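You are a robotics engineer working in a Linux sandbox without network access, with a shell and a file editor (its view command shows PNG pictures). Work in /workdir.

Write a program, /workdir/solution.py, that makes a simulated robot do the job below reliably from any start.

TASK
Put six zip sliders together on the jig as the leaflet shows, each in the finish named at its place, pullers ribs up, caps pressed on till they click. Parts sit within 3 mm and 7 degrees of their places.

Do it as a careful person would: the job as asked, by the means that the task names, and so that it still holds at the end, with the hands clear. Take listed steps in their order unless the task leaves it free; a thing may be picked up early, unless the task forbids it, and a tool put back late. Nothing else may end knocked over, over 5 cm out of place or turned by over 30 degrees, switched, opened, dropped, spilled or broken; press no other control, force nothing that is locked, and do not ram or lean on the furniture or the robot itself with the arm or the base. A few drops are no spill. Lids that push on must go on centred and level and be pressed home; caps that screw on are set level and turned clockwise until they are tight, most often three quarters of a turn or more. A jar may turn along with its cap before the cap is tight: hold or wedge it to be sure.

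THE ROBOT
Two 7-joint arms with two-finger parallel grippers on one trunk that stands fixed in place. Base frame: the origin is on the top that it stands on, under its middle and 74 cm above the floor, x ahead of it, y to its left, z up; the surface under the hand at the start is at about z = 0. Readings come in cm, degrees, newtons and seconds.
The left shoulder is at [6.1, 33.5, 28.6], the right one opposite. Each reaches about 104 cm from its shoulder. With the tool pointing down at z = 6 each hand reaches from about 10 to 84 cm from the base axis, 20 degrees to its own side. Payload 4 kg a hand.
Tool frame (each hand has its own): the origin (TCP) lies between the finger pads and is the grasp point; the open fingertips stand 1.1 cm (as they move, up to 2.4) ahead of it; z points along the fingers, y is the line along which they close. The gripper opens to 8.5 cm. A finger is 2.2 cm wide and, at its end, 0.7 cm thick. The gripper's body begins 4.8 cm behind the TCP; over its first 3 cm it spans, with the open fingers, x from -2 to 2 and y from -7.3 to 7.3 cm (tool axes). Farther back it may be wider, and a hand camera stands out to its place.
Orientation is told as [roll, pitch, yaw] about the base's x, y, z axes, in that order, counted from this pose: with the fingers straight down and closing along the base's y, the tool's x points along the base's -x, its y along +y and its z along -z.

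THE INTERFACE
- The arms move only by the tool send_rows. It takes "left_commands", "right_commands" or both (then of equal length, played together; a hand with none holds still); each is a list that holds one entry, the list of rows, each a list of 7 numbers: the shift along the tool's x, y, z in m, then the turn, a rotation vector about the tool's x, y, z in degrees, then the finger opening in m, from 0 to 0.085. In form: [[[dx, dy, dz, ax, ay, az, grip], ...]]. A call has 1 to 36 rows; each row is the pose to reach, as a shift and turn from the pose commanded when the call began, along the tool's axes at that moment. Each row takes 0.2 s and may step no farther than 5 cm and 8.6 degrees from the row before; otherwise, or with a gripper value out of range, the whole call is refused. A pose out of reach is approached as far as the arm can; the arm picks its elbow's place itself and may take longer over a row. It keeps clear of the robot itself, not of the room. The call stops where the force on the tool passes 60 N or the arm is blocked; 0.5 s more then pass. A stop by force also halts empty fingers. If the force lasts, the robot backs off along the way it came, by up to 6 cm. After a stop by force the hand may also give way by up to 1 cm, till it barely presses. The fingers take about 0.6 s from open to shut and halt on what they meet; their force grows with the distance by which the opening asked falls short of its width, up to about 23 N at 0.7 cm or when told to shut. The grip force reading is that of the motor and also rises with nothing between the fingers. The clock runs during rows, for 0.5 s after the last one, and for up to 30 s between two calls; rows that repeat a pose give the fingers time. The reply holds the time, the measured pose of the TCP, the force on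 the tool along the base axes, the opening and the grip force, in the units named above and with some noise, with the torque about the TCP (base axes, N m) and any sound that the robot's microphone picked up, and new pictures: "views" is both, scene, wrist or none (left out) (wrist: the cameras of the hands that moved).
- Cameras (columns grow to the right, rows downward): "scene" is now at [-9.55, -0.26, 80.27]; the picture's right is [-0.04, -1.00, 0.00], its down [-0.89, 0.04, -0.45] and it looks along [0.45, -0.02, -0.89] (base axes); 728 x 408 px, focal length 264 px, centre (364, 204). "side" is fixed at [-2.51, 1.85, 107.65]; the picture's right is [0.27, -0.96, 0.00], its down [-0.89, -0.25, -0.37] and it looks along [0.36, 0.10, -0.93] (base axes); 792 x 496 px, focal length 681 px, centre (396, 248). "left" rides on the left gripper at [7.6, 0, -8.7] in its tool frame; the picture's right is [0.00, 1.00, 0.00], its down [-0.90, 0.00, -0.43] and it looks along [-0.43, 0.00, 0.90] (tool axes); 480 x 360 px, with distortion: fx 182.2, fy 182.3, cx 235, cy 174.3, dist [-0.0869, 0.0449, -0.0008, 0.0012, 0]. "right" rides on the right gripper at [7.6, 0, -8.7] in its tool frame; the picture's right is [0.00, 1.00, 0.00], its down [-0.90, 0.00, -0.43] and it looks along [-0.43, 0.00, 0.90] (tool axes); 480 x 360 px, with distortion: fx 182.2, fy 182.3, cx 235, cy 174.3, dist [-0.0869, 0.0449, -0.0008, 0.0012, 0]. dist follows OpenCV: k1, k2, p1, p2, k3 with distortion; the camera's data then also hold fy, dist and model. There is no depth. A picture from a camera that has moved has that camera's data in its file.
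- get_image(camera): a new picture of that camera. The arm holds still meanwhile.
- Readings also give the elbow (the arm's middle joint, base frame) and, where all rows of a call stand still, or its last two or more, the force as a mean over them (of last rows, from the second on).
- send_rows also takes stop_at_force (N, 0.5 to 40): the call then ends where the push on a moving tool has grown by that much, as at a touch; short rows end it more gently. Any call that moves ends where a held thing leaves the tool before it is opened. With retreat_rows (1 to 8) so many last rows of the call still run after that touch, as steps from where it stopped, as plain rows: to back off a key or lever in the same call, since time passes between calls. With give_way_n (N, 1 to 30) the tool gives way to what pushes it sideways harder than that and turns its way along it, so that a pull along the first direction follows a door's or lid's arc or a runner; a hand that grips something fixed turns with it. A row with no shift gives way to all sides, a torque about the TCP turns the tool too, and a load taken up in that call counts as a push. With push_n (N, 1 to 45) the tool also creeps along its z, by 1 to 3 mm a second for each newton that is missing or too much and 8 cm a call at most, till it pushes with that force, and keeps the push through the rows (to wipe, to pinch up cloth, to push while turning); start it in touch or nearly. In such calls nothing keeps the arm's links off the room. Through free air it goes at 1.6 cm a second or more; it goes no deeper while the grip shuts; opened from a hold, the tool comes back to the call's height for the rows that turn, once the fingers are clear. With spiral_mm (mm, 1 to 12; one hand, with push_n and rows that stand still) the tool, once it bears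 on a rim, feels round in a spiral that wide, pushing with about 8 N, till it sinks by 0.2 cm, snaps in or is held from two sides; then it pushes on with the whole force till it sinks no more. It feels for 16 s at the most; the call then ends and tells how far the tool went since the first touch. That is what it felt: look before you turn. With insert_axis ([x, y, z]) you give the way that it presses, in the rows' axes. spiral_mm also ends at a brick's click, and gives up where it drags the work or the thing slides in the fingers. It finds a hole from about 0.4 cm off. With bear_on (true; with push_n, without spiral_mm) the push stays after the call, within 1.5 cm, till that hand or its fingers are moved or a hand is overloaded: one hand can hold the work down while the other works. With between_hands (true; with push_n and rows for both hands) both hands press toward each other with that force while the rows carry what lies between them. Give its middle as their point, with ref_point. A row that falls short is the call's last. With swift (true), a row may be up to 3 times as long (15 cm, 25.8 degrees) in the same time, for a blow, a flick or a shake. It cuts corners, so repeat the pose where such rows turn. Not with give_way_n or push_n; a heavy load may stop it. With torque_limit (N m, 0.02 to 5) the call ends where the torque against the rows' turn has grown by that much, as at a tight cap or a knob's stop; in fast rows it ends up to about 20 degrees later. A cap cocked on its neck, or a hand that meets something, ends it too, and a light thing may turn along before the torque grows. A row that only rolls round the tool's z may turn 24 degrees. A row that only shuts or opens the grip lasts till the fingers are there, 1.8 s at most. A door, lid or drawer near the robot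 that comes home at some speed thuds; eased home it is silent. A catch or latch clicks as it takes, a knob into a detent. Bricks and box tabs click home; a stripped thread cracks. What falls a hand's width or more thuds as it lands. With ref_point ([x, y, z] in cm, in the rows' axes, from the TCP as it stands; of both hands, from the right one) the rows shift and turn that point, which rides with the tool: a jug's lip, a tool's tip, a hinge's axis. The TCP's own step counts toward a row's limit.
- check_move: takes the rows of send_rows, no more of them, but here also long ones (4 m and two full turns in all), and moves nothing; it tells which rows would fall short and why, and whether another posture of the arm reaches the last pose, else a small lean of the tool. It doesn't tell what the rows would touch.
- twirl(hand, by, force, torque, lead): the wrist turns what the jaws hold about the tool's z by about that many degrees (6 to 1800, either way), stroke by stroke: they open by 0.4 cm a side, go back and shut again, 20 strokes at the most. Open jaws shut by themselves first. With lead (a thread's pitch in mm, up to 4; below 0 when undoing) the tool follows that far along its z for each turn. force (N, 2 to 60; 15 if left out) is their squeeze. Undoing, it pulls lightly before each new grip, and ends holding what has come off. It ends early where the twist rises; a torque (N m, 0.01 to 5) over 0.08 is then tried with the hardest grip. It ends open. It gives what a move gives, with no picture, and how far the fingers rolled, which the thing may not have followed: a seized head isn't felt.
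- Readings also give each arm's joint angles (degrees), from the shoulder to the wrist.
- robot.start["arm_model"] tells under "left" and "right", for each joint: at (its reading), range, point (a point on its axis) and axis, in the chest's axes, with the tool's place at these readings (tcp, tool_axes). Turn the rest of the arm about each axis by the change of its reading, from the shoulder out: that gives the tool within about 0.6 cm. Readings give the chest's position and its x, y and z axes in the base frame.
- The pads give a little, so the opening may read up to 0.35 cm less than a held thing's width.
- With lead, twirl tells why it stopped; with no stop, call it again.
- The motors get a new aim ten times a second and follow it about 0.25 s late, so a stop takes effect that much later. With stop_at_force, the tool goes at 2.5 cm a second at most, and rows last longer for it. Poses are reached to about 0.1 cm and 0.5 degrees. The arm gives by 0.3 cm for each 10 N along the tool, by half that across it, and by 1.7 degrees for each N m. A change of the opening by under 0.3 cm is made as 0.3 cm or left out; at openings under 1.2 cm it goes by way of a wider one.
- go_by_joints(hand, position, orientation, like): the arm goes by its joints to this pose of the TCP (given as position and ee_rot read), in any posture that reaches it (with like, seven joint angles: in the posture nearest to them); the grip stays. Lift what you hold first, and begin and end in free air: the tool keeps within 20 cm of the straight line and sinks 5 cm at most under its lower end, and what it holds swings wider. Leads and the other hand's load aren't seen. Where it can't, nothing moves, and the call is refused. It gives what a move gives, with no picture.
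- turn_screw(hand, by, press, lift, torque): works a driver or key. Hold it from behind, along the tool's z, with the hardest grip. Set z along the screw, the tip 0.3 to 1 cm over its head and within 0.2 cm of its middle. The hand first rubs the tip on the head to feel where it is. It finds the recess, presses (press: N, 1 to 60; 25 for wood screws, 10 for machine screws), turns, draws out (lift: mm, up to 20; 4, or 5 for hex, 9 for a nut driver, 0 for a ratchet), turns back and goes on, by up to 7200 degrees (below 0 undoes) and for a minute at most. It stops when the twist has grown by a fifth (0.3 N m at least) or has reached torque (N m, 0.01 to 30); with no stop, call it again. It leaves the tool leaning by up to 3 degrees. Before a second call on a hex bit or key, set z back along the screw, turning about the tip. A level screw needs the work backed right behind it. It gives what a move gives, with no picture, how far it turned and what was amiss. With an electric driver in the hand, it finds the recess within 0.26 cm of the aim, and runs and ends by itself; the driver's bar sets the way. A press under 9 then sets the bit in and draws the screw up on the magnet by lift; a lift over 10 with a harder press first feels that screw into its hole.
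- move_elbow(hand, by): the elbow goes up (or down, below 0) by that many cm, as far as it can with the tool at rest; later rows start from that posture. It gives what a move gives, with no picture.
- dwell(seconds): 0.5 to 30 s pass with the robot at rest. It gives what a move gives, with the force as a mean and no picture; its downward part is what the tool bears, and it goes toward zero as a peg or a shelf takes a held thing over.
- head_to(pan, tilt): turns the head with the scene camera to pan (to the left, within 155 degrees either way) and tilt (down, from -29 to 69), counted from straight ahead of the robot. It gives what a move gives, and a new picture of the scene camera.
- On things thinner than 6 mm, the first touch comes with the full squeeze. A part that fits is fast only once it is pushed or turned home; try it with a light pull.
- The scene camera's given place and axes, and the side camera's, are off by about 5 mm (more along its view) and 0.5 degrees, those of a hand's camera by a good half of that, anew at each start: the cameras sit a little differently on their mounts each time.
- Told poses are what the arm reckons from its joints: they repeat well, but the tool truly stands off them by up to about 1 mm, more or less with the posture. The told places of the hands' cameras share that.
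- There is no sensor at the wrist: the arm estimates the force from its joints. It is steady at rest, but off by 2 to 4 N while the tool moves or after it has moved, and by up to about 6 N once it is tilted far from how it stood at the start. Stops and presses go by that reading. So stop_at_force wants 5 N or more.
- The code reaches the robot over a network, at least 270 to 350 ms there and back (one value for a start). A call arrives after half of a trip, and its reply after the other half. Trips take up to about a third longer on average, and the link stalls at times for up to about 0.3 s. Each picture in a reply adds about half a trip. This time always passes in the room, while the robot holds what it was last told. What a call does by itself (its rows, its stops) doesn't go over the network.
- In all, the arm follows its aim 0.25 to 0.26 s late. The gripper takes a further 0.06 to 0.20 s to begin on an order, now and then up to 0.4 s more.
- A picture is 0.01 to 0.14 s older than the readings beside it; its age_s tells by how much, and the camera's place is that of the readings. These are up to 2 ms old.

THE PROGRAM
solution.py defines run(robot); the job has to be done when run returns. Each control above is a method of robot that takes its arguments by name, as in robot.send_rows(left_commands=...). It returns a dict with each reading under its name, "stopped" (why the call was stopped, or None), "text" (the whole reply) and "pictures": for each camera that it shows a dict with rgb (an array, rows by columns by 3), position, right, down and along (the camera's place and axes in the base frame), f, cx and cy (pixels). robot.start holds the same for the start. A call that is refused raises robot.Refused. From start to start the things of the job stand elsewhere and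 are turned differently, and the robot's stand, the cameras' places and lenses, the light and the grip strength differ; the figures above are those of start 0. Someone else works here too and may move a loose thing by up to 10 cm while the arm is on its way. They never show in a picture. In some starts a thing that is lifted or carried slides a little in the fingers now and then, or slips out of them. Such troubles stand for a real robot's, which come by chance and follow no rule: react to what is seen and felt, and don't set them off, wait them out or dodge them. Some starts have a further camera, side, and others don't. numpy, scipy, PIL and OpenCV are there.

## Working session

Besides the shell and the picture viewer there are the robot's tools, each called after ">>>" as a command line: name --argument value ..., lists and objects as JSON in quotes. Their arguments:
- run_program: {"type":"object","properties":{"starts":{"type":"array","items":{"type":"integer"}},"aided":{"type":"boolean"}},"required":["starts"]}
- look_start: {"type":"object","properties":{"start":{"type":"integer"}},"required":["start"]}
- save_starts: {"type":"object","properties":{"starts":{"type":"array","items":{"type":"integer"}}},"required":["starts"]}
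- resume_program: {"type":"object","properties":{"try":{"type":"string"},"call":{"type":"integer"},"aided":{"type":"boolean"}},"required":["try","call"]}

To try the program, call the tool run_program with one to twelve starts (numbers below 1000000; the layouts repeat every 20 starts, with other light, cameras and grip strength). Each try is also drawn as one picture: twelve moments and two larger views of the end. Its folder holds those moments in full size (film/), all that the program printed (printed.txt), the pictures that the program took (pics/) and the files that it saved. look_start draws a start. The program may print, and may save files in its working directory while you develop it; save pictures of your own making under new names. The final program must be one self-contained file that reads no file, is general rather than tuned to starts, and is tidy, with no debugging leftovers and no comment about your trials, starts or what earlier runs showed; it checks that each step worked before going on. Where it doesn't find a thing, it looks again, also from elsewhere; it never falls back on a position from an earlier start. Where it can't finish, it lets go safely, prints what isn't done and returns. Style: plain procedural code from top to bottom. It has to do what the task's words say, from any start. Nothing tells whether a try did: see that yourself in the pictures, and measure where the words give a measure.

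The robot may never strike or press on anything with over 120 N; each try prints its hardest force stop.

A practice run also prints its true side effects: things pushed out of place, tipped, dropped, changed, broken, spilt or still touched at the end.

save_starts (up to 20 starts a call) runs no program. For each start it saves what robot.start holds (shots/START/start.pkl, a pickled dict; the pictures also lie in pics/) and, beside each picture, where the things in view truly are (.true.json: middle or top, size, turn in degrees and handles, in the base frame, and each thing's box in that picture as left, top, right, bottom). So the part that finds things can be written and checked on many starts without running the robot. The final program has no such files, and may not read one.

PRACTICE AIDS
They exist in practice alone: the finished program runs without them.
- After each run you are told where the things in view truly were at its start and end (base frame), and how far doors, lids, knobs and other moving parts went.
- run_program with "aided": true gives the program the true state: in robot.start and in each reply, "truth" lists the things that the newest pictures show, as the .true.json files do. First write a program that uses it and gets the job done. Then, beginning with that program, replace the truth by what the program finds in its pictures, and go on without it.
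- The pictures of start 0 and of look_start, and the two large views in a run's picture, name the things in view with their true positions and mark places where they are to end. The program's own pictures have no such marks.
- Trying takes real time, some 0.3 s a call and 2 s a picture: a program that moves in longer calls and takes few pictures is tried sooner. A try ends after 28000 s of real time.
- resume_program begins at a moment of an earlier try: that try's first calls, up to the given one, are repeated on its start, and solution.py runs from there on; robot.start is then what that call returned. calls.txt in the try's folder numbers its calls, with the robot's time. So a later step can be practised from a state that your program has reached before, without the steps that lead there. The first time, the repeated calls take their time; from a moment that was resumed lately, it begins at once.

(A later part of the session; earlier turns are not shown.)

```bash
cd /workdir; cat src/e_move.py src/f_stock.py
```

```text
# ---------------------------------------------------------------- moving the arms

CLEAR_HEIGHT = 5.2
HAND_BALLS = np.array([(0, 0, z, 4.6) for z in (-9.5, -14, -19, -25, -31)] + [(7.6, 0, -9.5, 2.8), (6, 0, -13.5, 2.8)]
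                      + [(x, side * y, z, radius) for side in (-1, 1)
                         for x, y, z, radius in ((0, 1.5, 0, 1.6), (0, 4.2, -2, 1.6), (0, 5.2, -5.5, 2.1), (4, 2, -17.5, 4))])


def hand_at(position, yaw, pitch=0.0):
    """A tool pose: fingers down, turned by yaw, with the camera's side raised by pitch."""
    return frame(position, turn(z=yaw) @ turn(y=pitch) @ DOWN)


def tool_pose(job, hand):
    axes = Rotation.from_euler("xyz", job.now[hand + "_ee_rot"], degrees=True).as_matrix() @ DOWN
    return frame(job.now[hand + "_position"], axes)


def yaw_and_lean(pose):
    axis = np.cross([0, 0, -1], pose[:3, 2])
    lean = unit(axis) * angle_between(pose[:3, 2], (0, 0, -1))
    return heading((turn(*-lean) @ pose[:3, :3] @ DOWN)[:, 0]), lean


def wrist_rolls(job, hand, poses):
    """How far the wrist is rolled from the middle of its range at each pose."""
    x, z = poses[:, :3, 0], poses[:, :3, 2]
    out = poses[:, :3, 3] - 31 * z - job.shoulder[hand]
    return wrap(heading((x + z * x[:, 2:] / (1 - z[:, 2:])).T) - heading(out.T))


def room(job, hand, poses):
    """Least clearance at each pose: from the robot's own columns, the leaflet and the ends of the arm's reach."""
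    centres, radii = apply_all(poses, HAND_BALLS[:, :3]), HAND_BALLS[:, 3]
    reach = np.linalg.norm(poses[:, :3, 3] - 31 * poses[:, :3, 2] - job.shoulder[hand], axis=1)
    gaps = [reach - 25.0, 71.5 - reach, 30 + np.sign(job.shoulder[hand][1]) * poses[:, 1, 3]]
    for (x, y, _), radius in [(shoulder, 5.5) for shoulder in job.shoulder.values()] + [((0, 0, 0), 8.0)]:
        gaps.append((np.hypot(centres[..., 0] - x, centres[..., 1] - y) - radii - radius).min(1))
    if job.board is not None:
        x, y, z = np.moveaxis(undo(job.board, centres), -1, 0)
        gaps.append((np.maximum.reduce([0.858 * (19.1 - x) + 0.513 * (z + 1.2), np.abs(y) - 21.5, z - 25.5]) - radii).min(1))
    return np.min(gaps, axis=0)


def strain(job, hand, poses):
    """How awkward each pose is for an arm: about 0 if easy, over 100 if it can't be done."""
    rolls, gaps = np.abs(wrist_rolls(job, hand, poses)), room(job, hand, poses)
    leans = np.degrees(np.arccos(np.clip(-poses[:, 2, 2], -1, 1)))
    return (leans / 12 + (rolls / 100) ** 3 + np.maximum(2.5 - gaps, 0)
            + 100 * (gaps < 0.5) + 100 * (rolls > 140))


def path(job, hand, goals, step=4.5):
    """Poses, one for each row, through the goals; the hand turns the way that its wrist has room for."""
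    at, joints = job.aim[hand], job.now[hand + "_joint angles"]
    felt = job.roll_sign[hand] * (joints[4] + joints[6])
    roll = felt + wrap(wrist_rolls(job, hand, at[None])[0] - felt)
    poses = []
    for goal in goals:
        (yaw, lean), (goal_yaw, goal_lean) = yaw_and_lean(at), yaw_and_lean(goal)
        by, goal_roll = wrap(goal_yaw - yaw), wrist_rolls(job, hand, goal[None])[0]
        if abs(by) > 30:
            by = goal_roll - roll + wrap(by - goal_roll + roll)
        roll += by + wrap(goal_roll - roll - by)
        shift = goal[:3, 3] - at[:3, 3]
        count = math.ceil(max(np.linalg.norm(shift) / step, (abs(by) + np.linalg.norm(goal_lean - lean)) / 7.5) - 1e-3)
        for share in np.linspace(0, 1, max(count, 1) + 1)[1:]:
            axes = turn(*(lean + share * (goal_lean - lean))) @ turn(z=yaw + share * by) @ DOWN
            poses.append(frame(at[:3, 3] + share * shift, axes))
        at = goal
    return poses


def move(job, hand, goals=(), opening=None, hold=0, step=4.5, touching=False, **options):
    """Takes a hand through the goals; gives False if it was stopped on the way.

    A hand that ends up touching nothing is then taken to be where it reads, which corrects its next move.
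    """
    if opening is not None:
        job.opening[hand] = opening
    poses = path(job, hand, goals, step) or [job.aim[hand]]
    poses += poses[-1:] * hold
    while poses:
        now, poses = poses[:22], poses[22:]
        rows = [[*pose[:3, 3] / 100, *Rotation.from_matrix(pose[:3, :3]).as_rotvec(degrees=True), job.opening[hand] / 100]
                for pose in np.linalg.inv(job.aim[hand]) @ np.array(now)]
        extras = {name: value for name, value in options.items() if name != "views" or not poses}
        job.now = job.robot.send_rows(**{hand + "_commands": [np.array(rows).tolist()]}, **extras)
        log_call(job, hand, now[-1])  #dev
        stopped = bool(job.now["stopped"]) or "out of reach" in job.now["text"]
        job.aim[hand] = now[-1] if (poses or touching) and not stopped else tool_pose(job, hand)
        if stopped:
            return False
    return True


def raised(job, hand, pose):
    """The pose, lifted if need be till the fingers and what they hold pass over everything on the table."""
    points = box_corners((-1.1, 1.1), (-2.5, 2.5), [2.4])
    if job.held is not None:
        points = np.vstack([points, apply(np.linalg.inv(job.held.grip), SHAPES[job.held.kind].points)])
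    return shifted(pose, z=max(0.0, CLEAR_HEIGHT - apply(pose, points)[:, 2].min()))


def route(job, hand, goal):
    """Goals that lead up, across and down to a pose, round the robot's columns and the leaflet."""
    first, last = raised(job, hand, job.aim[hand]), raised(job, hand, goal)
    side = np.sign(job.shoulder[hand][1])
    stops = [(x, side * y, z) for z in (8, 16) for x, y in ((36, 26), (34, 12), (30, 0), (40, 38), (28, 12))]
    ways = [[]] + [[frame(stop, end[:3, :3])] for stop in stops for end in (last, first)]
    ways += [[frame(stop, first[:3, :3]), frame(stop, last[:3, :3])] for stop in stops]
    need, gaps = min(0.8, *room(job, hand, np.array([first, last]))) - 0.05, []
    for way in ways:
        gaps.append(room(job, hand, np.array([first] + path(job, hand, [first, *way, last]))).min())
        if gaps[-1] > need:
            break
    return [first, *ways[np.argmax(gaps)], last, goal]


def park(job, hand):
    """Takes a hand out of the other's way; by its joints if it doesn't get there along a line."""
    side = np.sign(job.shoulder[hand][1])
    goal = hand_at((36, side * 48, 28), 180 + side * 20)
    for by_joints in (False, False, True):
        if np.linalg.norm(job.aim[hand][:3, 3] - goal[:3, 3]) < 3:
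            return
        if not by_joints:
            move(job, hand, route(job, hand, goal))
            continue
        move(job, hand, [shifted(job.aim[hand], z=8)])
        with suppress(job.robot.Refused):
            job.now = job.robot.go_by_joints(hand=hand, position=goal[:3, 3].tolist(), orientation=[0, 0, wrap(180 + side * 20)],
                                             like=job.easy_joints.get(hand, job.now[hand + "_joint angles"]))
            log_call(job, hand, goal)  #dev
            job.aim[hand] = tool_pose(job, hand)


def travel(job, hand, goal, opening=None, **options):
    """Takes a hand to a pose in free air, with the other one out of its way."""
    park(job, HANDS[hand == "left"])
    clear = raised(job, hand, job.aim[hand])
    if opening not in (None, job.opening[hand]) and clear[2, 3] > job.aim[hand][2, 3] + 1.0:
        move(job, hand, [clear])
    return move(job, hand, route(job, hand, goal), opening, **options)


def width(job, hand):
    return job.now[hand + "_grip_width"]


def photograph(job, hand, goal=None, opening=None):
    """A view from a pose of the hand, or from where it is."""
    if goal is None or not travel(job, hand, goal, opening, hold=3, views="wrist"):
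        move(job, hand, hold=2, views="wrist")
    log_picture(job, hand)  #dev
    return make_view(job.now["pictures"][hand], tool_pose(job, hand), job.mount[hand], width(job, hand))


def lookouts(job, hand, point, height):
    """Three poses from which the camera sees a point from three sides, and how awkward they are."""
    out = point - job.shoulder[hand]
    across, sets = unit(np.cross((0, 0, 1), out)), []
    for lean, yaw in product((0, 12, 24, 36), range(0, 360, 20)):
        axes = turn(*(across * lean)) @ turn(z=yaw) @ DOWN
        eyes = point + height * np.array([(0.07, -0.33, 1), (0.07, 0.33, 1), (-0.44, 0, 1)]) @ turn(z=yaw).T
        sets.append([raised(job, hand, frame(eye - axes @ CAMERA_AT, axes)) for eye in eyes])
    poses, lens = np.array(sets).reshape(-1, 4, 4), job.lens[hand]
    around = apply_all(np.linalg.inv(poses), point + box_corners((-1.7, 0, 1.7), (-1.7, 0, 1.7), [0]))
    costs = strain(job, hand, poses) + 12 * (sample(lens.free, project(lens, around)) < 0.9).mean(1)
    costs += 0.004 * np.abs(wrist_rolls(job, hand, poses) - wrist_rolls(job, hand, job.aim[hand][None]))
    costs = costs.reshape(-1, 3).mean(1)
    return sets[costs.argmin()], costs.min()


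def survey_poses(job, hand):
    side = np.sign(job.shoulder[hand][1])
    return [hand_at((x, side * y, 20), 180) for x, y in ((42, 38), (21, 38), (21, 13), (42, 13))]


def survey(job):
    """Views of the whole table."""
    return [photograph(job, hand, pose, 8.5) for hand in HANDS for pose in survey_poses(job, hand)]


def follow_jig(job, views):
    """Checks in close views that the jig stands where it did, and finds it anew if not."""
    found = fit_jig(job.jig, views)
    pose = found.pose if np.mean(found.shares) > 0.42 else find_jig(survey(job))
    if pose is not None and np.abs(apply(pose, JIG.blocks[0]) - apply(job.jig, JIG.blocks[0])).max() > 0.35:
        note_jig(job, pose)


def look_at(job, point, hand=None, height=14.5):
    """Three views of a point, by the given hand or else the one that does it best; none if it is out of reach."""
    point = np.array([point[0], point[1], job.rest[cells_of(job, np.array(point))] + 0.8])
    x, y, _ = undo(job.jig, point)
    hand = hand or HANDS[int(y < -15.5 * (x > 7))]
    choices = [(*lookouts(job, side, point, height), side) for side in HANDS]
    poses, cost, hand = min(choices, key=lambda choice: choice[1] + 4 * (choice[2] != hand))
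    poses = [pose for pose in poses if room(job, hand, pose[None])[0] > -1]
    job.look = SimpleNamespace(hand=hand, views=[photograph(job, hand, pose, 8.5) for pose in poses])
    if poses and -8 < x < 5 and abs(y) < 18:
        follow_jig(job, job.look.views)
    return job.look.views


# ---------------------------------------------------------------- keeping track of the parts

def missing(job):
    """The kinds and finishes of which too few parts are known."""
    finishes = [place.finish for place in job.places]
    return {(kind, finish) for kind in KINDS for finish in finishes
            if sum(part.kind == kind and part.finish == finish for part in job.parts) < finishes.count(finish)}


def from_known_parts(job, spot):
    return min([apart(apply(part.pose, SHAPES[part.kind].points).T, spot).min() for part in job.parts], default=9.0)


def add_part(job, found, hand):
    """Notes a part that was found, unless it is one that has proved false before."""
    if not overlaps(job, found, None) and all(apart(middle_of(found), middle_of(other)) > 0.8 for other in job.false):
        job.parts.append(SimpleNamespace(kind=found.kind, finish=found.finish, pose=found.pose, flat=found.flat, hand=hand,
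                                         seated=False, confirmed=False, failures=0, misses=0))


def examine(job, spots, margin):
    """Looks closely at the spots that no known part explains, till no part is missing; gives the doubtful finds."""
    looked_at, doubts = None, []
    for spot in spots:
        if not missing(job) or job.now["time"] > TIME_ALLOWED:
            break
        if from_known_parts(job, spot) < margin:
            continue
        if looked_at is None or apart(spot, looked_at) > 4.5:
            views, looked_at = look_at(job, spot), spot
        pullers = any(kind == "puller" for kind, _ in missing(job)) and (abs(undo(job.jig, spot)[1]) < 18 or margin < 0.5)
        kinds = KINDS if pullers else ("body", "cap")
        found = identify(job, spot, views, kinds)
        if found and found.trust < 1.6 and apart(middle_of(found), spot) > 0.8:
            found = max(found, identify(job, middle_of(found), views, kinds) or found, key=lambda found: found.score)
        log_found(job, "examine", spot, found)  #dev
        if found and found.trust >= 1:
            add_part(job, found, job.look.hand)
        elif found:
            doubts.append(found)
    return doubts


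def take_stock(job, views, doubts=()):
    """Finds the missing parts, beginning with the plainest spots in these views; doubtful finds are the last resort."""
    spots = find_spots(job, views)
    plain = sorted((spot for strength, spot in spots if strength > 0.012), key=lambda spot: -spot[1])
    doubts = [*doubts, *examine(job, plain, 0.9), *examine(job, [spot for _, spot in spots[:60]], 0.35)]
    for found in sorted(doubts, key=lambda found: -found.trust):
        if (found.kind, found.finish) in missing(job):
            add_part(job, found, None)


def forget(job, part):
    job.parts = [other for other in job.parts if other is not part]


def lose(job, part, spot):
    """Gives up a part's known pose and looks for it: around a spot, then everywhere."""
    forget(job, part)
    print("lost", part.finish, part.kind, np.round(spot, 1).tolist())  #dev
    if not missing(job):
        return
    spots = [(strength * (1.2 - apart(near, spot) / 13), near) for strength, near in find_spots(job, look_at(job, spot, height=23))]
    plain = [near for strength, near in sorted(spots, key=lambda pair: -pair[0]) if strength > 0.005][:10]
    ring = [spot + (x, y, 0) for x, y in [(0, 0), *2.8 * COMPASS]]
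    x, y, _ = undo(job.jig, spot)
    doubts = examine(job, ring + plain if abs(x) < 7 and abs(y) < 18 else plain + ring, 0.0 if abs(x) < 7 and abs(y) < 18 else 0.45)
    if missing(job):
        take_stock(job, survey(job), doubts)


def look_again(job, part, hand=None, views=None):
    """Measures afresh how a loose part lies; gives False if it isn't there any more."""
    views = views or look_at(job, middle_of(part), hand)
    found = identify(job, middle_of(part), views, [part.kind], part)
    log_found(job, "again", middle_of(part), found)  #dev
    if not found or (found.finish != part.finish and found.trust < 1.3):
        lose(job, part, middle_of(part))
        return False
    part.finish, part.pose, part.flat, part.hand, job.fresh = found.finish, found.pose, found.flat, job.look.hand, part
    return True
```

```bash
cd /workdir; cat src/g_plan.py
```

```text
# ---------------------------------------------------------------- choosing grips

FACES = {"body": [(1, 1.72, box_corners(np.linspace(0.4, 1.65, 6), [0], np.linspace(0.05, 1.05, 6))),
                  (0, 3.4, box_corners([0], np.linspace(-0.65, 0.65, 6), np.linspace(0.05, 1.05, 6)))],
         "cap": [(1, 0.88, box_corners(np.linspace(-0.95, 0.95, 8), [0], np.linspace(0.1, 0.7, 5))),
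                 (0, 2.06, box_corners([0], np.linspace(-0.36, 0.36, 5), np.linspace(0.1, 0.7, 5)))],
         "puller": []}
BODY_BULGE = box_corners((-1.2, -0.8, -0.4, 0.0, 0.2), [0], (0.1, 0.5, 1.0))
TIPPING = {"body": 48, "puller": 40, "cap": 30}


def finger_points(opening, held_width):
    """Points on the hand's lower side, as the fingers go from an opening to a width."""
    points = []
    for gap in np.linspace(held_width + 0.35, opening, 3):
        points.append(box_corners(np.linspace(-1.1, 1.1, 8), gap / 2 + np.array([0.02, 0.4, 0.8]), [tip_depth(gap)]))
    tip, half = tip_depth(opening), opening / 2
    points += [box_corners((-1.1, 1.1), (half, half + 0.8), tip - np.array([0.4, 0.8, 1.3, 2.0, 3.0])),
               box_corners((-0.8, 0, 0.8), [half + 1.1], [tip - 0.7]), box_corners((-0.9, 0, 0.9), [half + 1.7], [tip - 2.0]),
               box_corners((-1.6, 0, 1.6), [half + 3.4], [tip - 3.5]), box_corners((-2.1, 2.1), (1, 3, 5, 7.4), [-4.8]),
               box_corners((-4.0, 4.0), (1, 3), (-7.0, -9.5)), box_corners([9.5], [2.0], (-7.5, -10.0))]
    points = np.vstack(points)
    return np.vstack([points, points * (1, -1, 1)])


def obstacles(job, but):
    """Height maps of all but one part: with a tight margin round each thing, and with a wide one."""
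    height = height_map(job, [part for part in job.parts if part is not but])
    return [cv2.dilate(height, cv2.getStructuringElement(cv2.MORPH_ELLIPSE, (size, size))) for size in (3, 9)]


def headroom(job, height, poses, points):
    points = apply_all(poses, points)
    return (points[..., 2] - height[cells_of(job, points)]).min(1)


def on_pad_corner(point, yaw, pitch, held_width):
    """The tool pose that puts the lower corner of the pads at a point."""
    axes = hand_at((0, 0, 0), yaw, pitch)[:3, :3]
    return frame(point - axes @ (math.copysign(1.1, -pitch), 0, tip_depth(held_width)), axes)


def fitting_grips(kind):
    """Grips (tool poses in the part's frame) that leave room to fit a part on the jig, each with its width and cost."""
    if kind == "body":
        return [(hand_at((1.5, 0, 2.58), yaw), 1.72, 0.0) for yaw in (180, 0)]
    if kind == "cap":
        return [(hand_at((0, 0, 2.61), yaw), 0.88, 0.0) for yaw in (180, 0)]
    return [(hand_at((0, 0, 0.12 + tip_depth(1.7)), yaw), 1.7, 12.0) for yaw in (180, 0)] + [
        (on_pad_corner(np.array([x, 0, -depth]), yaw, pitch, 1.7), 1.7, cost + 0.85 - x)
        for yaw, pitch in ((180, -15), (0, 15)) for x in (0.85, 0.3) for depth, cost in ((0.35, 0.0), (0.2, 2.0), (0.0, 4.0))]


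def carrying_grips(part):
    """Grips across a part's flat faces, at any pitch, each with its width and cost."""
    grips = []
    for (axis, held_width, face), sign in product(FACES[part.kind], (1, -1)):
        closing, up = sign * np.eye(3)[axis], part.pose[2, :3]
        if abs(closing @ up) > 0.7:
            continue
        down = unit(closing * (closing @ up) - up)
        for pitch in range(-40, 41, 10):
            ahead = turn(*(closing * pitch)) @ down
            axes = np.column_stack([np.cross(closing, ahead), closing, ahead])
            for shift, depth in product(np.arange(-1.2, 1.3, 0.3), np.arange(-0.1, 0.8, 0.15)):
                grip = frame(face.mean(0) + axes @ (shift, 0, depth - tip_depth(held_width)), axes)
                covered = [(np.abs(x) < 1.05) & (z < tip_depth(held_width) - 0.05)
                           for x, _, z in (undo(grip, face).T, undo(grip, BODY_BULGE).T)]
                if covered[0].mean() > 0.45 and not (part.kind == "body" and axis == 1 and covered[1].any()):
                    grips.append((grip, held_width, 7 * (1 - covered[0].mean()) + 0.4 * abs(shift) + 0.5 * (axis == 0)))
    return grips


def ways_to_take(job, part, grips, maps):
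    """Those of the grips that the fingers have room for, each with a pose, an opening and a cost."""
    ways = []
    for held_width in {grip[1] for grip in grips}:
        group = [grip for grip in grips if grip[1] == held_width]
        aligned = part.pose @ np.array([grip[0] for grip in group])
        for skew in (0,) if part.flat else (0, 12, -12, 24, -24):
            poses = aligned @ frame((0, 0, 2.0), turn(x=skew)) @ frame((0, 0, -2.0))
            costs = []
            openings = held_width + np.array([1.6, 1.1, 0.65])
            for opening, cost in zip(openings, (0.0, 0.7, 2.5)):
                points = finger_points(opening, held_width)
                tight, wide = (np.minimum(headroom(job, height, poses, points), headroom(job, height, poses, points - (0, 0, 1.0)))
                               for height in maps)
                costs.append(cost + 100 * (tight < 0.08) + 3.0 * (wide < 0.05))
            for (grip, _, cost), pose, options in zip(group, poses, np.transpose(costs)):
                if options.min() < 100:
                    ways.append(SimpleNamespace(grip=grip, pose=pose, width=held_width, opening=openings[options.argmin()],
                                                cost=cost + options.min() + abs(skew) / 5))
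    return ways


def in_lane(place, part):
    """Whether a body stands before its holder, or on it, so that it can be slid home."""
    x, y, z = undo(place.holder, part.pose[:3, 3])
    return part.flat and -7.2 < x < -1 and abs(y) < 0.8 and abs(z) < 0.3 and angle_between(part.pose[:3, 0], place.holder[:3, 0]) < 20


def way_to_set_down(job, hand, part, way, place, maps):
    """The best pose in which to let go of a part for a new grip, and its cost."""
    shape = SHAPES[part.kind]
    if part.kind == "puller":
        spots = np.vstack([apply(job.board, [(RACK_X, y, 0) for y in np.arange(-13, 13.1, 2.6)]),
                           apply(job.jig, [(-5.8, y, 0) for y in (-12, -6, 0, 6, 12)])])
    else:
        spots = apply(job.jig, [(LANE_X, y, 0) for y in np.arange(-14, 14.1, 2.8)])
    spot_costs = np.minimum(apart(spots.T, place.holder[:3, 3]) - 5.5, 20) / 6
    if part.kind == "body":
        spot_costs += 4 * (spot_costs > 0.05)
    if part.kind == "puller":
        spot_costs = 5.0 * (np.arange(len(spots)) > 10)
    for other in job.parts:
        if other is not part and not other.seated:
            spot_costs += 100 * (apart(spots.T, middle_of(other)) < 4.2)
    upright = np.degrees(np.arctan2(way.grip[2, 0], -way.grip[2, 2]))
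    pitches = {float(np.clip(upright + np.clip(-upright, -by, by), -30, 65)) for by in (0, 12, 24, 36)} | {np.clip(upright, -30, 55)}
    turns = np.array([hand_at((0, 0, 0), heading(job.jig[:, 0]) + yaw, pitch) for pitch in pitches for yaw in range(0, 360, 30)])
    poses = np.tile(turns, (len(spots), 1, 1))
    body = undo(way.grip, shape.points[::4])
    poses[:, :3, 3] = np.repeat(spots, len(turns), axis=0) - apply_all(poses, undo(way.grip, shape.middle)[None])[:, 0]
    gaps = headroom(job, job.ground, poses, body)
    lifts = np.maximum(0.04 - gaps, 0.08 - headroom(job, maps[1], poses, finger_points(way.width + 1.0, way.width)))
    if part.kind == "puller":
        lifts = np.where(lifts + gaps < 0.5, 0.04 - gaps, lifts)
    poses[:, 2, 3] += lifts
    lying = poses @ np.linalg.inv(way.grip)
    tilts = np.degrees(np.arccos(np.clip(lying[:, 2, 2], -1, 1)))
    yaws = wrap(heading(lying[:, :3, 0].T) - heading(job.jig[:, 0]))
    yaws = np.abs(wrap(2 * yaws) / 2 if part.kind == "cap" else yaws)
    costs = (np.repeat(spot_costs, len(turns)) + strain(job, hand, poses) + 6 * (lifts + gaps) + tilts / 10 + 14 * (tilts > TIPPING[part.kind])
             + yaws / 45 + 3 * (yaws > 10) + 100 * (headroom(job, maps[0], poses, body) < -0.1))
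    return poses[costs.argmin()], costs.min()


def plan_grip(job, part, place, may_fit=True):
    """The best way to take a part: to fit it at its place at once, or else to set it down for a better grip."""
    maps = obstacles(job, part)
    fitting = ways_to_take(job, part, fitting_grips(part.kind), maps)
    may_fit &= in_lane(place, part) if part.kind == "body" else part.flat or part.kind == "puller"
    options = []
    for way in fitting + ways_to_take(job, part, carrying_grips(part), maps):
        way.fits = may_fit and any(way is other for other in fitting)
        options.append(way)
    if not options:
        return None
    poses = np.array([way.pose for way in options])
    best = None
    for hand in HANDS:
        costs = np.maximum(strain(job, hand, poses), strain(job, hand, poses @ frame((0, 0, -3.5))))
        costs += [way.cost + 1.0 * (hand != part.hand) for way in options]
        for index in np.argsort(costs + [6 * (not way.fits) for way in options])[:250]:
            way, cost = options[index], costs[index]
            if cost > (100 if best is None else best.cost - 6 * (not way.fits)):
                continue
            stop, onward = None, 100
            if way.fits:
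                onward = strain(job, hand, (seat_of(place, part.kind) @ way.grip)[None])[0]
            if onward >= 100:
                stop, onward = way_to_set_down(job, hand, part, way, place, maps)
                onward += 6
            if cost + onward < (100 if best is None else best.cost):
                best = SimpleNamespace(**{**vars(way), "hand": hand, "stop": stop, "cost": cost + onward})
    return best
```

```bash
cd /workdir; cat src/h_work.py src/z_run.py
```

```text
# ---------------------------------------------------------------- taking, carrying and setting down

CARRY_GAP, CARRY_HEIGHT = 1.1, 3.15


def holds(job, plan):
    return plan.width - 0.4 < width(job, plan.hand) < plan.width + 0.35


def held_pose(job, hand):
    return tool_pose(job, hand) @ np.linalg.inv(job.held.grip)


def lower(job, hand, goal, force=10):
    """Brings a hand the last stretch to a pose, with a halt on the way that corrects its aim."""
    return (move(job, hand, [goal @ frame((0, 0, -0.9))], hold=1, stop_at_force=force)
            and move(job, hand, [goal], hold=1, step=0.5, stop_at_force=force))


def let_go(job, hand, opening):
    """Opens the fingers and draws them away."""
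    if job.held is not None:
        job.held.pose = held_pose(job, hand)
    move(job, hand, opening=opening, hold=3, touching=True)
    job.held = None
    move(job, hand, [job.aim[hand] @ frame((0, 0, -2.5))], step=1.0)


def take(job, part, plan):
    """Shuts a hand on a part, after a last look at it; gives False if it doesn't hold it."""
    hand, shape, middle, job.fresh = plan.hand, SHAPES[part.kind], middle_of(part), None
    view = photograph(job, hand, plan.pose @ frame((0, 0, -3.5)), plan.opening)
    check = fit(shape, part.pose, [view], (0.3, 0.3, 0.02, 0.001, 0.001, 5), cover(job, middle, part))
    moved = np.abs(apply(check.pose, shape.points) - apply(part.pose, shape.points)).max()
    print("  check", round(moved, 2), np.round(check.shares, 2))  #dev
    if (moved > 0.3 or check.shares[0] < 0.33) and not part.confirmed:
        part.confirmed = look_again(job, part, hand) and apart(middle_of(part), middle) < 0.3
        return False
    part.confirmed = False
    if lower(job, hand, plan.pose):
        if part.kind == "puller" and plan.grip[2, 3] > tip_depth(plan.width) and abs(plan.grip[0, 2]) < 0.01:
            move(job, hand, [shifted(plan.pose, z=-0.45)], step=0.2, touching=True)
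        move(job, hand, opening=0.0, hold=4, touching=True)
        x, _, z = undo(plan.pose, tool_pose(job, hand)[:3, 3])
        part.grip = plan.grip @ frame((x, 0, z))
        log_state(job, hand, "shut", part)  #dev
        if holds(job, plan):
            job.held = part
            return True
    part.failures, part.misses = part.failures + 1, part.misses + 1
    let_go(job, hand, plan.opening)
    look_again(job, part, hand)
    return False


def ways_across(job, start, end):
    """Lists of stops between two points: first those that keep off the holders and are short."""
    (_, first, _), (_, last, _) = undo(job.jig, [start, end])
    stops = [(LANE_X, last), (LANE_X, first), (RACK_X, last)] + [(x, y) for x in (LANE_X, 9.0) for y in (-19.5, 19.5)]
    stops = [apply(job.jig, (x, y, start[2] - PLATE_TOP)) for x, y in stops]

    def cost(way):
        corners = [start, *way, (end[0], end[1], start[2])]
        x, y, _ = undo(job.jig, np.vstack([along_line(np.array(a), np.array(b), 0.5) for a, b in zip(corners, corners[1:])])).T
        return len(x) + 10 * ((x > -4.6) & (x < 8) & (np.abs(y) < 17)).sum()

    return sorted((way for count in range(4) for way in permutations(stops, count)), key=cost)


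def skim(job, plan, goal):
    """Poses that take the held part to above a goal, low and over level ground, where a slip does least harm."""
    hand, part, at = plan.hand, job.held, job.aim[plan.hand]
    middle = undo(part.grip, SHAPES[part.kind].middle)
    start, end = apply(at, middle), apply(goal, middle)
    points = np.vstack([undo(part.grip, SHAPES[part.kind].points[::3]), finger_points(plan.width + 0.35, plan.width)])
    height = np.maximum(cv2.dilate(obstacles(job, part)[1], np.ones((5, 5))) + CARRY_GAP, CARRY_HEIGHT)
    need = min(0.8, *room(job, hand, np.array([at, goal]))) - 0.3
    for way in ways_across(job, start, end)[:25]:
        for turning_leg in np.argsort(-np.linalg.norm(np.diff([start, *way, end], axis=0), axis=1)):
            axes = [(at if leg < turning_leg else goal)[:3, :3] for leg in range(len(way))]
            poses = np.array([at] + path(job, hand, [frame(stop - turned @ middle, turned) for stop, turned in zip(way, axes)] + [goal], 1.8))
            poses[:, 2, 3] = ndimage.maximum_filter1d(poses[:, 2, 3] - headroom(job, height, poses, points), 5)
            if room(job, hand, poses).min() > need:
                return [poses[0], *poses, poses[-1]]
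    return route(job, hand, goal)[:-1]


def carry(job, plan, goal):
    """Carries the held part to a pose of the hand; looks for the part and gives False if it was lost on the way."""
    hand, part = plan.hand, job.held
    if move(job, hand, [shifted(job.aim[hand], z=0.8)], step=0.4, touching=True) and holds(job, plan):
        move(job, hand, skim(job, plan, goal) + [goal], hold=1)
    return still_held(job, plan, part)


def still_held(job, plan, part):
    """Whether the hand still holds a part; if not, the part is looked for."""
    if not holds(job, plan):
        part.pose, job.held = held_pose(job, plan.hand), None
        move(job, plan.hand, [shifted(job.aim[plan.hand], z=2.5)])
        lose(job, part, middle_of(part))
    return job.held is part


def set_down(job, part, plan):
    """Stands the held part where it can be gripped better, and looks at how it lies."""
    hand = plan.hand
    if carry(job, plan, shifted(plan.stop, z=0.9)):
        move(job, hand, [plan.stop], hold=1, step=0.5, stop_at_force=8)
        log_state(job, hand, "set down", part)  #dev
        let_go(job, hand, plan.width + 1.0)
        look_again(job, part, hand)


# ---------------------------------------------------------------- assembling

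def off_seat(place, part):
    """How far a part is from its seat: along the holder, across it, upward, and in degrees."""
    seat = seat_of(place, part.kind)
    ends = np.array([(0.0, 0, 0)] if part.kind == "cap" else [(-1.5, 0, 0), (1.5, 0, 0)])
    x, y, z = np.abs(undo(seat, apply(part.pose, SHAPES[part.kind].middle + ends)) - SHAPES[part.kind].middle - ends).max(0)
    turned = angle_between(part.pose[:3, 0], seat[:3, 0])
    return np.array([x, y, z, max(min(turned, 180 - turned) if part.kind == "cap" else turned, angle_between(part.pose[:3, 2], seat[:3, 2]))])


def sits_well(place, part, leeway=0.0):
    """Whether a body or a puller lies at its seat, truly enough for the next part to go on."""
    limits = np.array((0.17, 0.17, 0.1, 4) if part.kind == "body" else (0.12, 0.14, 0.2, 4))
    return (off_seat(place, part) < limits + min(leeway + 0.03 * part.failures, 0.11)).all()


def seat_part(job, place, part):
    part.seated, place.parts[part.kind] = True, part
    note_supports(job)


def measure_place(job, place):
    """Measures a holder and the parts on it in the latest views; a part that has left its seat counts as loose again."""
    views, offset = job.look.views, float(np.clip(place.y, HOLDER_YS[-2], HOLDER_YS[1]))
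    found = fit(HOLDERS, job.jig @ frame((0, offset, 0)), views, (0.3, 0.3, 0.001, 0.001, 0.001, 0.001), cover(job, place.holder[:3, 3]))
    place.holder, place.hand = found.pose @ frame((0, place.y - offset, 0)), job.look.hand
    print("  holder", np.round(undo(job.jig, place.holder[:3, 3]) - (0, place.y, 0), 2), np.round(found.shares, 2))  #dev
    well = True
    for kind, part in list(place.parts.items()):
        if well:
            found = fit_at_seat(job, place, kind, views, part)
            part.pose = found.pose
            well = np.mean(found.shares) > 0.27 and sits_well(place, part, 0.05)
        if not well:
            part.seated, part.failures = False, part.failures + 1
            del place.parts[kind]
    note_supports(job)
    return well


def slide_body(job, part, plan, place):
    """Slides the held body along the plate onto its holder's tongue, up to the stop."""
    hand, way = plan.hand, place.holder[:3, 0]
    home = seat_of(place, "body") @ part.grip
    home[2, 3] = job.aim[hand][2, 3] - 0.08
    left = (home[:3, 3] - job.aim[hand][:3, 3]) @ way
    move(job, hand, [shifted(home, *(-way * left))], hold=1, step=0.4, touching=True)
    log_state(job, hand, "lined up", part)  #dev
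    move(job, hand, [shifted(home, *(way * 0.22))], hold=2, step=0.4, touching=True, stop_at_force=16)
    short = (home[:3, 3] - tool_pose(job, hand)[:3, 3]) @ way
    log_state(job, hand, "slid short %.2f" % short, part)  #dev
    back = left - short if short > 0.5 else 0.0
    move(job, hand, [shifted(tool_pose(job, hand), *(-way * back))], hold=1, step=0.4, touching=True)
    let_go(job, hand, 3.0)
    return True


def hover(job, part, plan, goal):
    """Carries the held part to a pose and notes how it sits in the fingers by then; gives False if it was lost."""
    if not carry(job, plan, goal @ part.grip):
        return False
    view = photograph(job, plan.hand)
    if not still_held(job, plan, part):
        return False
    shape, pose = SHAPES[part.kind], held_pose(job, plan.hand)
    fits = [fit(shape, pose @ frame((x, 0, z)), [view], (0.3, 0.02, 0.03, 0.001, 4, 0.3), nothing)
            for x, z in ((0, 0), (0.35, 0), (-0.35, 0))]
    found = max(fits, key=lambda found: found.score)
    log_hand(job, plan.hand, part, pose, found)  #dev
    if found.shares[0] > 0.4:
        part.grip = frame((-undo(pose, apply(found.pose, shape.middle))[0], 0, 0)) @ part.grip
    return True


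def lay_puller(job, part, plan, place):
    """Lays the held puller with its crossbar between the body's lugs and its tail in the holder's cradle."""
    hand, seat = plan.hand, seat_of(place, "puller")
    if not hover(job, part, plan, shifted(seat, z=1.3)):
        return False
    goal = shifted(seat @ part.grip, z=0.04)
    move(job, hand, [shifted(goal, z=0.7)], hold=1, step=0.5)
    move(job, hand, [goal], hold=1, step=0.3, touching=True, stop_at_force=8)
    log_state(job, hand, "laid", part)  #dev
    let_go(job, hand, 2.8)
    return True


def set_cap(job, part, plan, place):
    """Sets the held cap over the body's lugs, as far down as it goes with a light push."""
    hand, seat = plan.hand, seat_of(place, "cap")
    if not hover(job, part, plan, seat @ frame((LANE_X - SEAT["cap"][0], 0, 0.3))):
        return False
    goal = seat @ part.grip
    move(job, hand, [shifted(job.aim[hand], z=0.7), shifted(goal, z=1.0), shifted(goal, z=0.75)], hold=1, step=1.0)
    if not still_held(job, plan, part):
        return False
    move(job, hand, [shifted(goal, z=0.65)], hold=1)
    log_state(job, hand, "over %s" % np.round(tool_pose(job, hand)[:3, 3] - goal[:3, 3], 2), part)  #dev
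    move(job, hand, [shifted(goal, z=0.05)], hold=2, step=0.2, touching=True)
    log_state(job, hand, "set %.2f" % (tool_pose(job, hand)[2, 3] - goal[2, 3]), part)  #dev
    move(job, hand, [shifted(tool_pose(job, hand), z=0.03)], touching=True)
    let_go(job, hand, 2.2)
    return True


def press_cap(job, part, place, hand):
    """Presses a cap that stands at its seat with the shut fingertips, ever harder; gives whether it clicked."""
    tops = np.array([seat_of(place, "cap") @ hand_at((0, 0, 0.83 + tip_depth(0.0)), yaw) for yaw in (0, 180)])
    near = tops[:, :3, 0] @ job.aim[hand][:3, 0] > 0
    top = tops[np.argmin(strain(job, hand, tops) - 50 * near)]
    if apart(job.aim[hand][:3, 3], top[:3, 3]) > 1.5:
        travel(job, hand, shifted(top, z=2.5))
    move(job, hand, [shifted(top, z=1.5)], opening=0.0, hold=4)
    clicked = False
    for depth in (0.3, 0.7, 0.95, 1.2, 1.5):
        moved = move(job, hand, [shifted(top, z=-depth)], hold=2, step=0.3, touching=True)
        clicked, height = "snap" in job.now["text"], tool_pose(job, hand)[2, 3] - top[2, 3]
        log_state(job, hand, "press %.2f: %.2f" % (depth, height), None)  #dev
        if clicked or not moved or not -0.25 < height < 0.75:
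            break
    move(job, hand, [shifted(top, z=2.5)], step=1.0)
    if clicked:
        part.pose = seat_of(place, "cap")
        seat_part(job, place, part)
    return clicked


def fit_on(job, part, plan, place):
    """Takes a part, fits it at its place and checks the outcome."""
    hand = plan.hand
    if part.kind != "body" and place.hand != hand:
        look_at(job, seat_of(place, "body")[:3, 3], hand)
    if (part.kind == "body" or place.hand != hand) and not measure_place(job, place):
        return
    if not take(job, part, plan) or not {"body": slide_body, "puller": lay_puller, "cap": set_cap}[part.kind](job, part, plan, place):
        return
    if part.kind == "cap" and press_cap(job, part, place, hand):
        return
    views = look_at(job, place.holder[:3, 3] + (-1, 0, 0), hand)
    found = fit_at_seat(job, place, part.kind, views, part)
    if part.kind != "cap":
        part.pose, part.flat, part.hand = found.pose, found.flat, hand
        if np.mean(found.shares) > 0.33 and measure_place(job, place) and sits_well(place, part):
            seat_part(job, place, part)
            return
    part.failures, place.hand = part.failures + 1, None
    look_again(job, part, hand, views)


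def on_the_plate(job, part):
    x, y, _ = undo(job.jig, middle_of(part))
    return PLATE[0] < x < PLATE[1] + 1 and abs(y) < PLATE[3]


def in_the_way(place, kind, part):
    """Whether a loose part lies where the hand and its load pass to fit a part of this kind."""
    x, y, _ = undo(place.holder, apply(part.pose, SHAPES[part.kind].points)).T
    return ((x > (-7.8 if kind == "body" else -3.4)) & (x < 4) & (np.abs(y) < (2.2 if kind != "cap" else 1.2))).any()


def work_on(job, place, kind):
    """Does the next thing that it takes to get a part of the right finish onto its place."""
    loose = [part for part in job.parts if not part.seated]
    wanted = [part for part in loose if part.kind == kind and part.finish == place.finish]
    if not wanted:
        take_stock(job, survey(job))
        place.tries[kind] += 6
        return
    plans = [(plan_grip(job, part, place, part.failures % 3 != 2), part) for part in wanted]
    plan, part = min(plans, key=lambda pair: (pair[0].cost if pair[0] else 200) + 4 * pair[1].failures - 30 * on_the_plate(job, pair[1])
                     + apart(middle_of(pair[1]), place.holder[:3, 3]) / 8)
    log_plan(job, part, plan, place)  #dev
    if kind != "cap" and job.fresh is part and sits_well(place, part):
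        seat_part(job, place, part)
    elif kind == "cap" and part.failures % 2 == 0 and (off_seat(place, part) < (0.2, 0.2, 0.7, 20)).all():
        if not press_cap(job, part, place, part.hand or plan.hand):
            part.failures += 1
            look_again(job, part, part.hand)
    elif part.misses > 3:
        job.false.append(part)
        lose(job, part, middle_of(part))
    elif plan is None:
        part.failures += 1
        look_again(job, part)
    elif plan.stop is not None:
        if take(job, part, plan):
            set_down(job, part, plan)
    elif kind == "body" and (job.fresh is not part or part.hand != plan.hand):
        look_again(job, part, plan.hand)
    else:
        fit_on(job, part, plan, place)


# ---------------------------------------------------------------- the job

MOST_TRIES = 20


def begin(robot):
    job = SimpleNamespace(robot=robot, now=robot.start, jig=None, board=None, held=None, fresh=None, look=None, parts=[], false=[], places=[],
                          aim={}, opening={}, shoulder={}, roll_sign={}, mount={}, lens={}, easy_joints={})
    for hand in HANDS:
        arm = robot.start["arm_model"][hand]
        job.aim[hand], job.opening[hand] = tool_pose(job, hand), 8.5
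        job.shoulder[hand] = np.add(arm["point"][1], robot.start["chest position"])
        job.roll_sign[hand] = -np.sign(np.dot(arm["axis"][6], arm["tool_axes"][2]))
    return job


def get_bearings(job):
    """Calibrates the hands' cameras, finds the jig and reads its labels; gives the views taken, or None."""
    for hand in HANDS:
        move(job, hand, [shifted(job.aim[hand], z=3)])
        park(job, hand)
        job.easy_joints[hand] = job.now[hand + "_joint angles"]
    views = []
    for hand in HANDS:
        shots = []
        for pose in survey_poses(job, hand):
            travel(job, hand, pose, hold=3)
            move(job, hand, views="wrist")
            log_picture(job, hand)  #dev
            shots.append((job.now["pictures"][hand], tool_pose(job, hand)))
        job.mount[hand] = find_mount([picture for picture, _ in shots[:3]])
        job.lens[hand] = make_view(shots[0][0], np.eye(4), job.mount[hand], 8.5)
        views += [make_view(picture, tool, job.mount[hand], 8.5) for picture, tool in shots]
    job.jig = find_jig(views)
    if job.jig is None:
        views += survey(job)
        job.jig = find_jig(views)
    if job.jig is None:
        return None
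    job.board = job.jig
    note_supports(job)
    for ys in (HOLDER_YS[:3], HOLDER_YS[3:]):
        close = [photograph(job, "right", job.jig @ hand_at((-9, ys[1] + y, 8), 180)) for y in (2.5, -2.5)]
        job.places += [SimpleNamespace(y=y, holder=job.jig @ frame((0, y, 0)), finish=read_label(job.jig, close, y),
                                       parts={}, tries=dict.fromkeys(KINDS, 0), hand=None) for y in ys]
    return views


def assemble(job):
    views = get_bearings(job)
    if views is None:
        return
    take_stock(job, views)
    log_stock(job)  #dev
    first, others = job.places[0], job.places[1:]
    steps = [(first, kind) for kind in KINDS] + [(place, kind) for kind in KINDS for place in others]
    while True:
        todo = [(place, kind) for place, kind in steps if len(place.parts) == KINDS.index(kind) and place.tries[kind] < MOST_TRIES]
        if not todo or job.now["time"] > TIME_ALLOWED:
            return
        place, kind = todo[0]
        place.tries[kind] += 1
        work_on(job, place, kind)


def run(robot):
    job = begin(robot)
    try:
        assemble(job)
    finally:
        log_dump(job)  #dev
    for hand in HANDS:
        park(job, hand)
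    if not job.places:
        print("Not done: the jig wasn't found.")
    for number, place in enumerate(job.places, 1):
        for kind in KINDS:
            if kind not in place.parts:
                print(f"Not done: the {place.finish} {kind} at place {number} from the left.")
```

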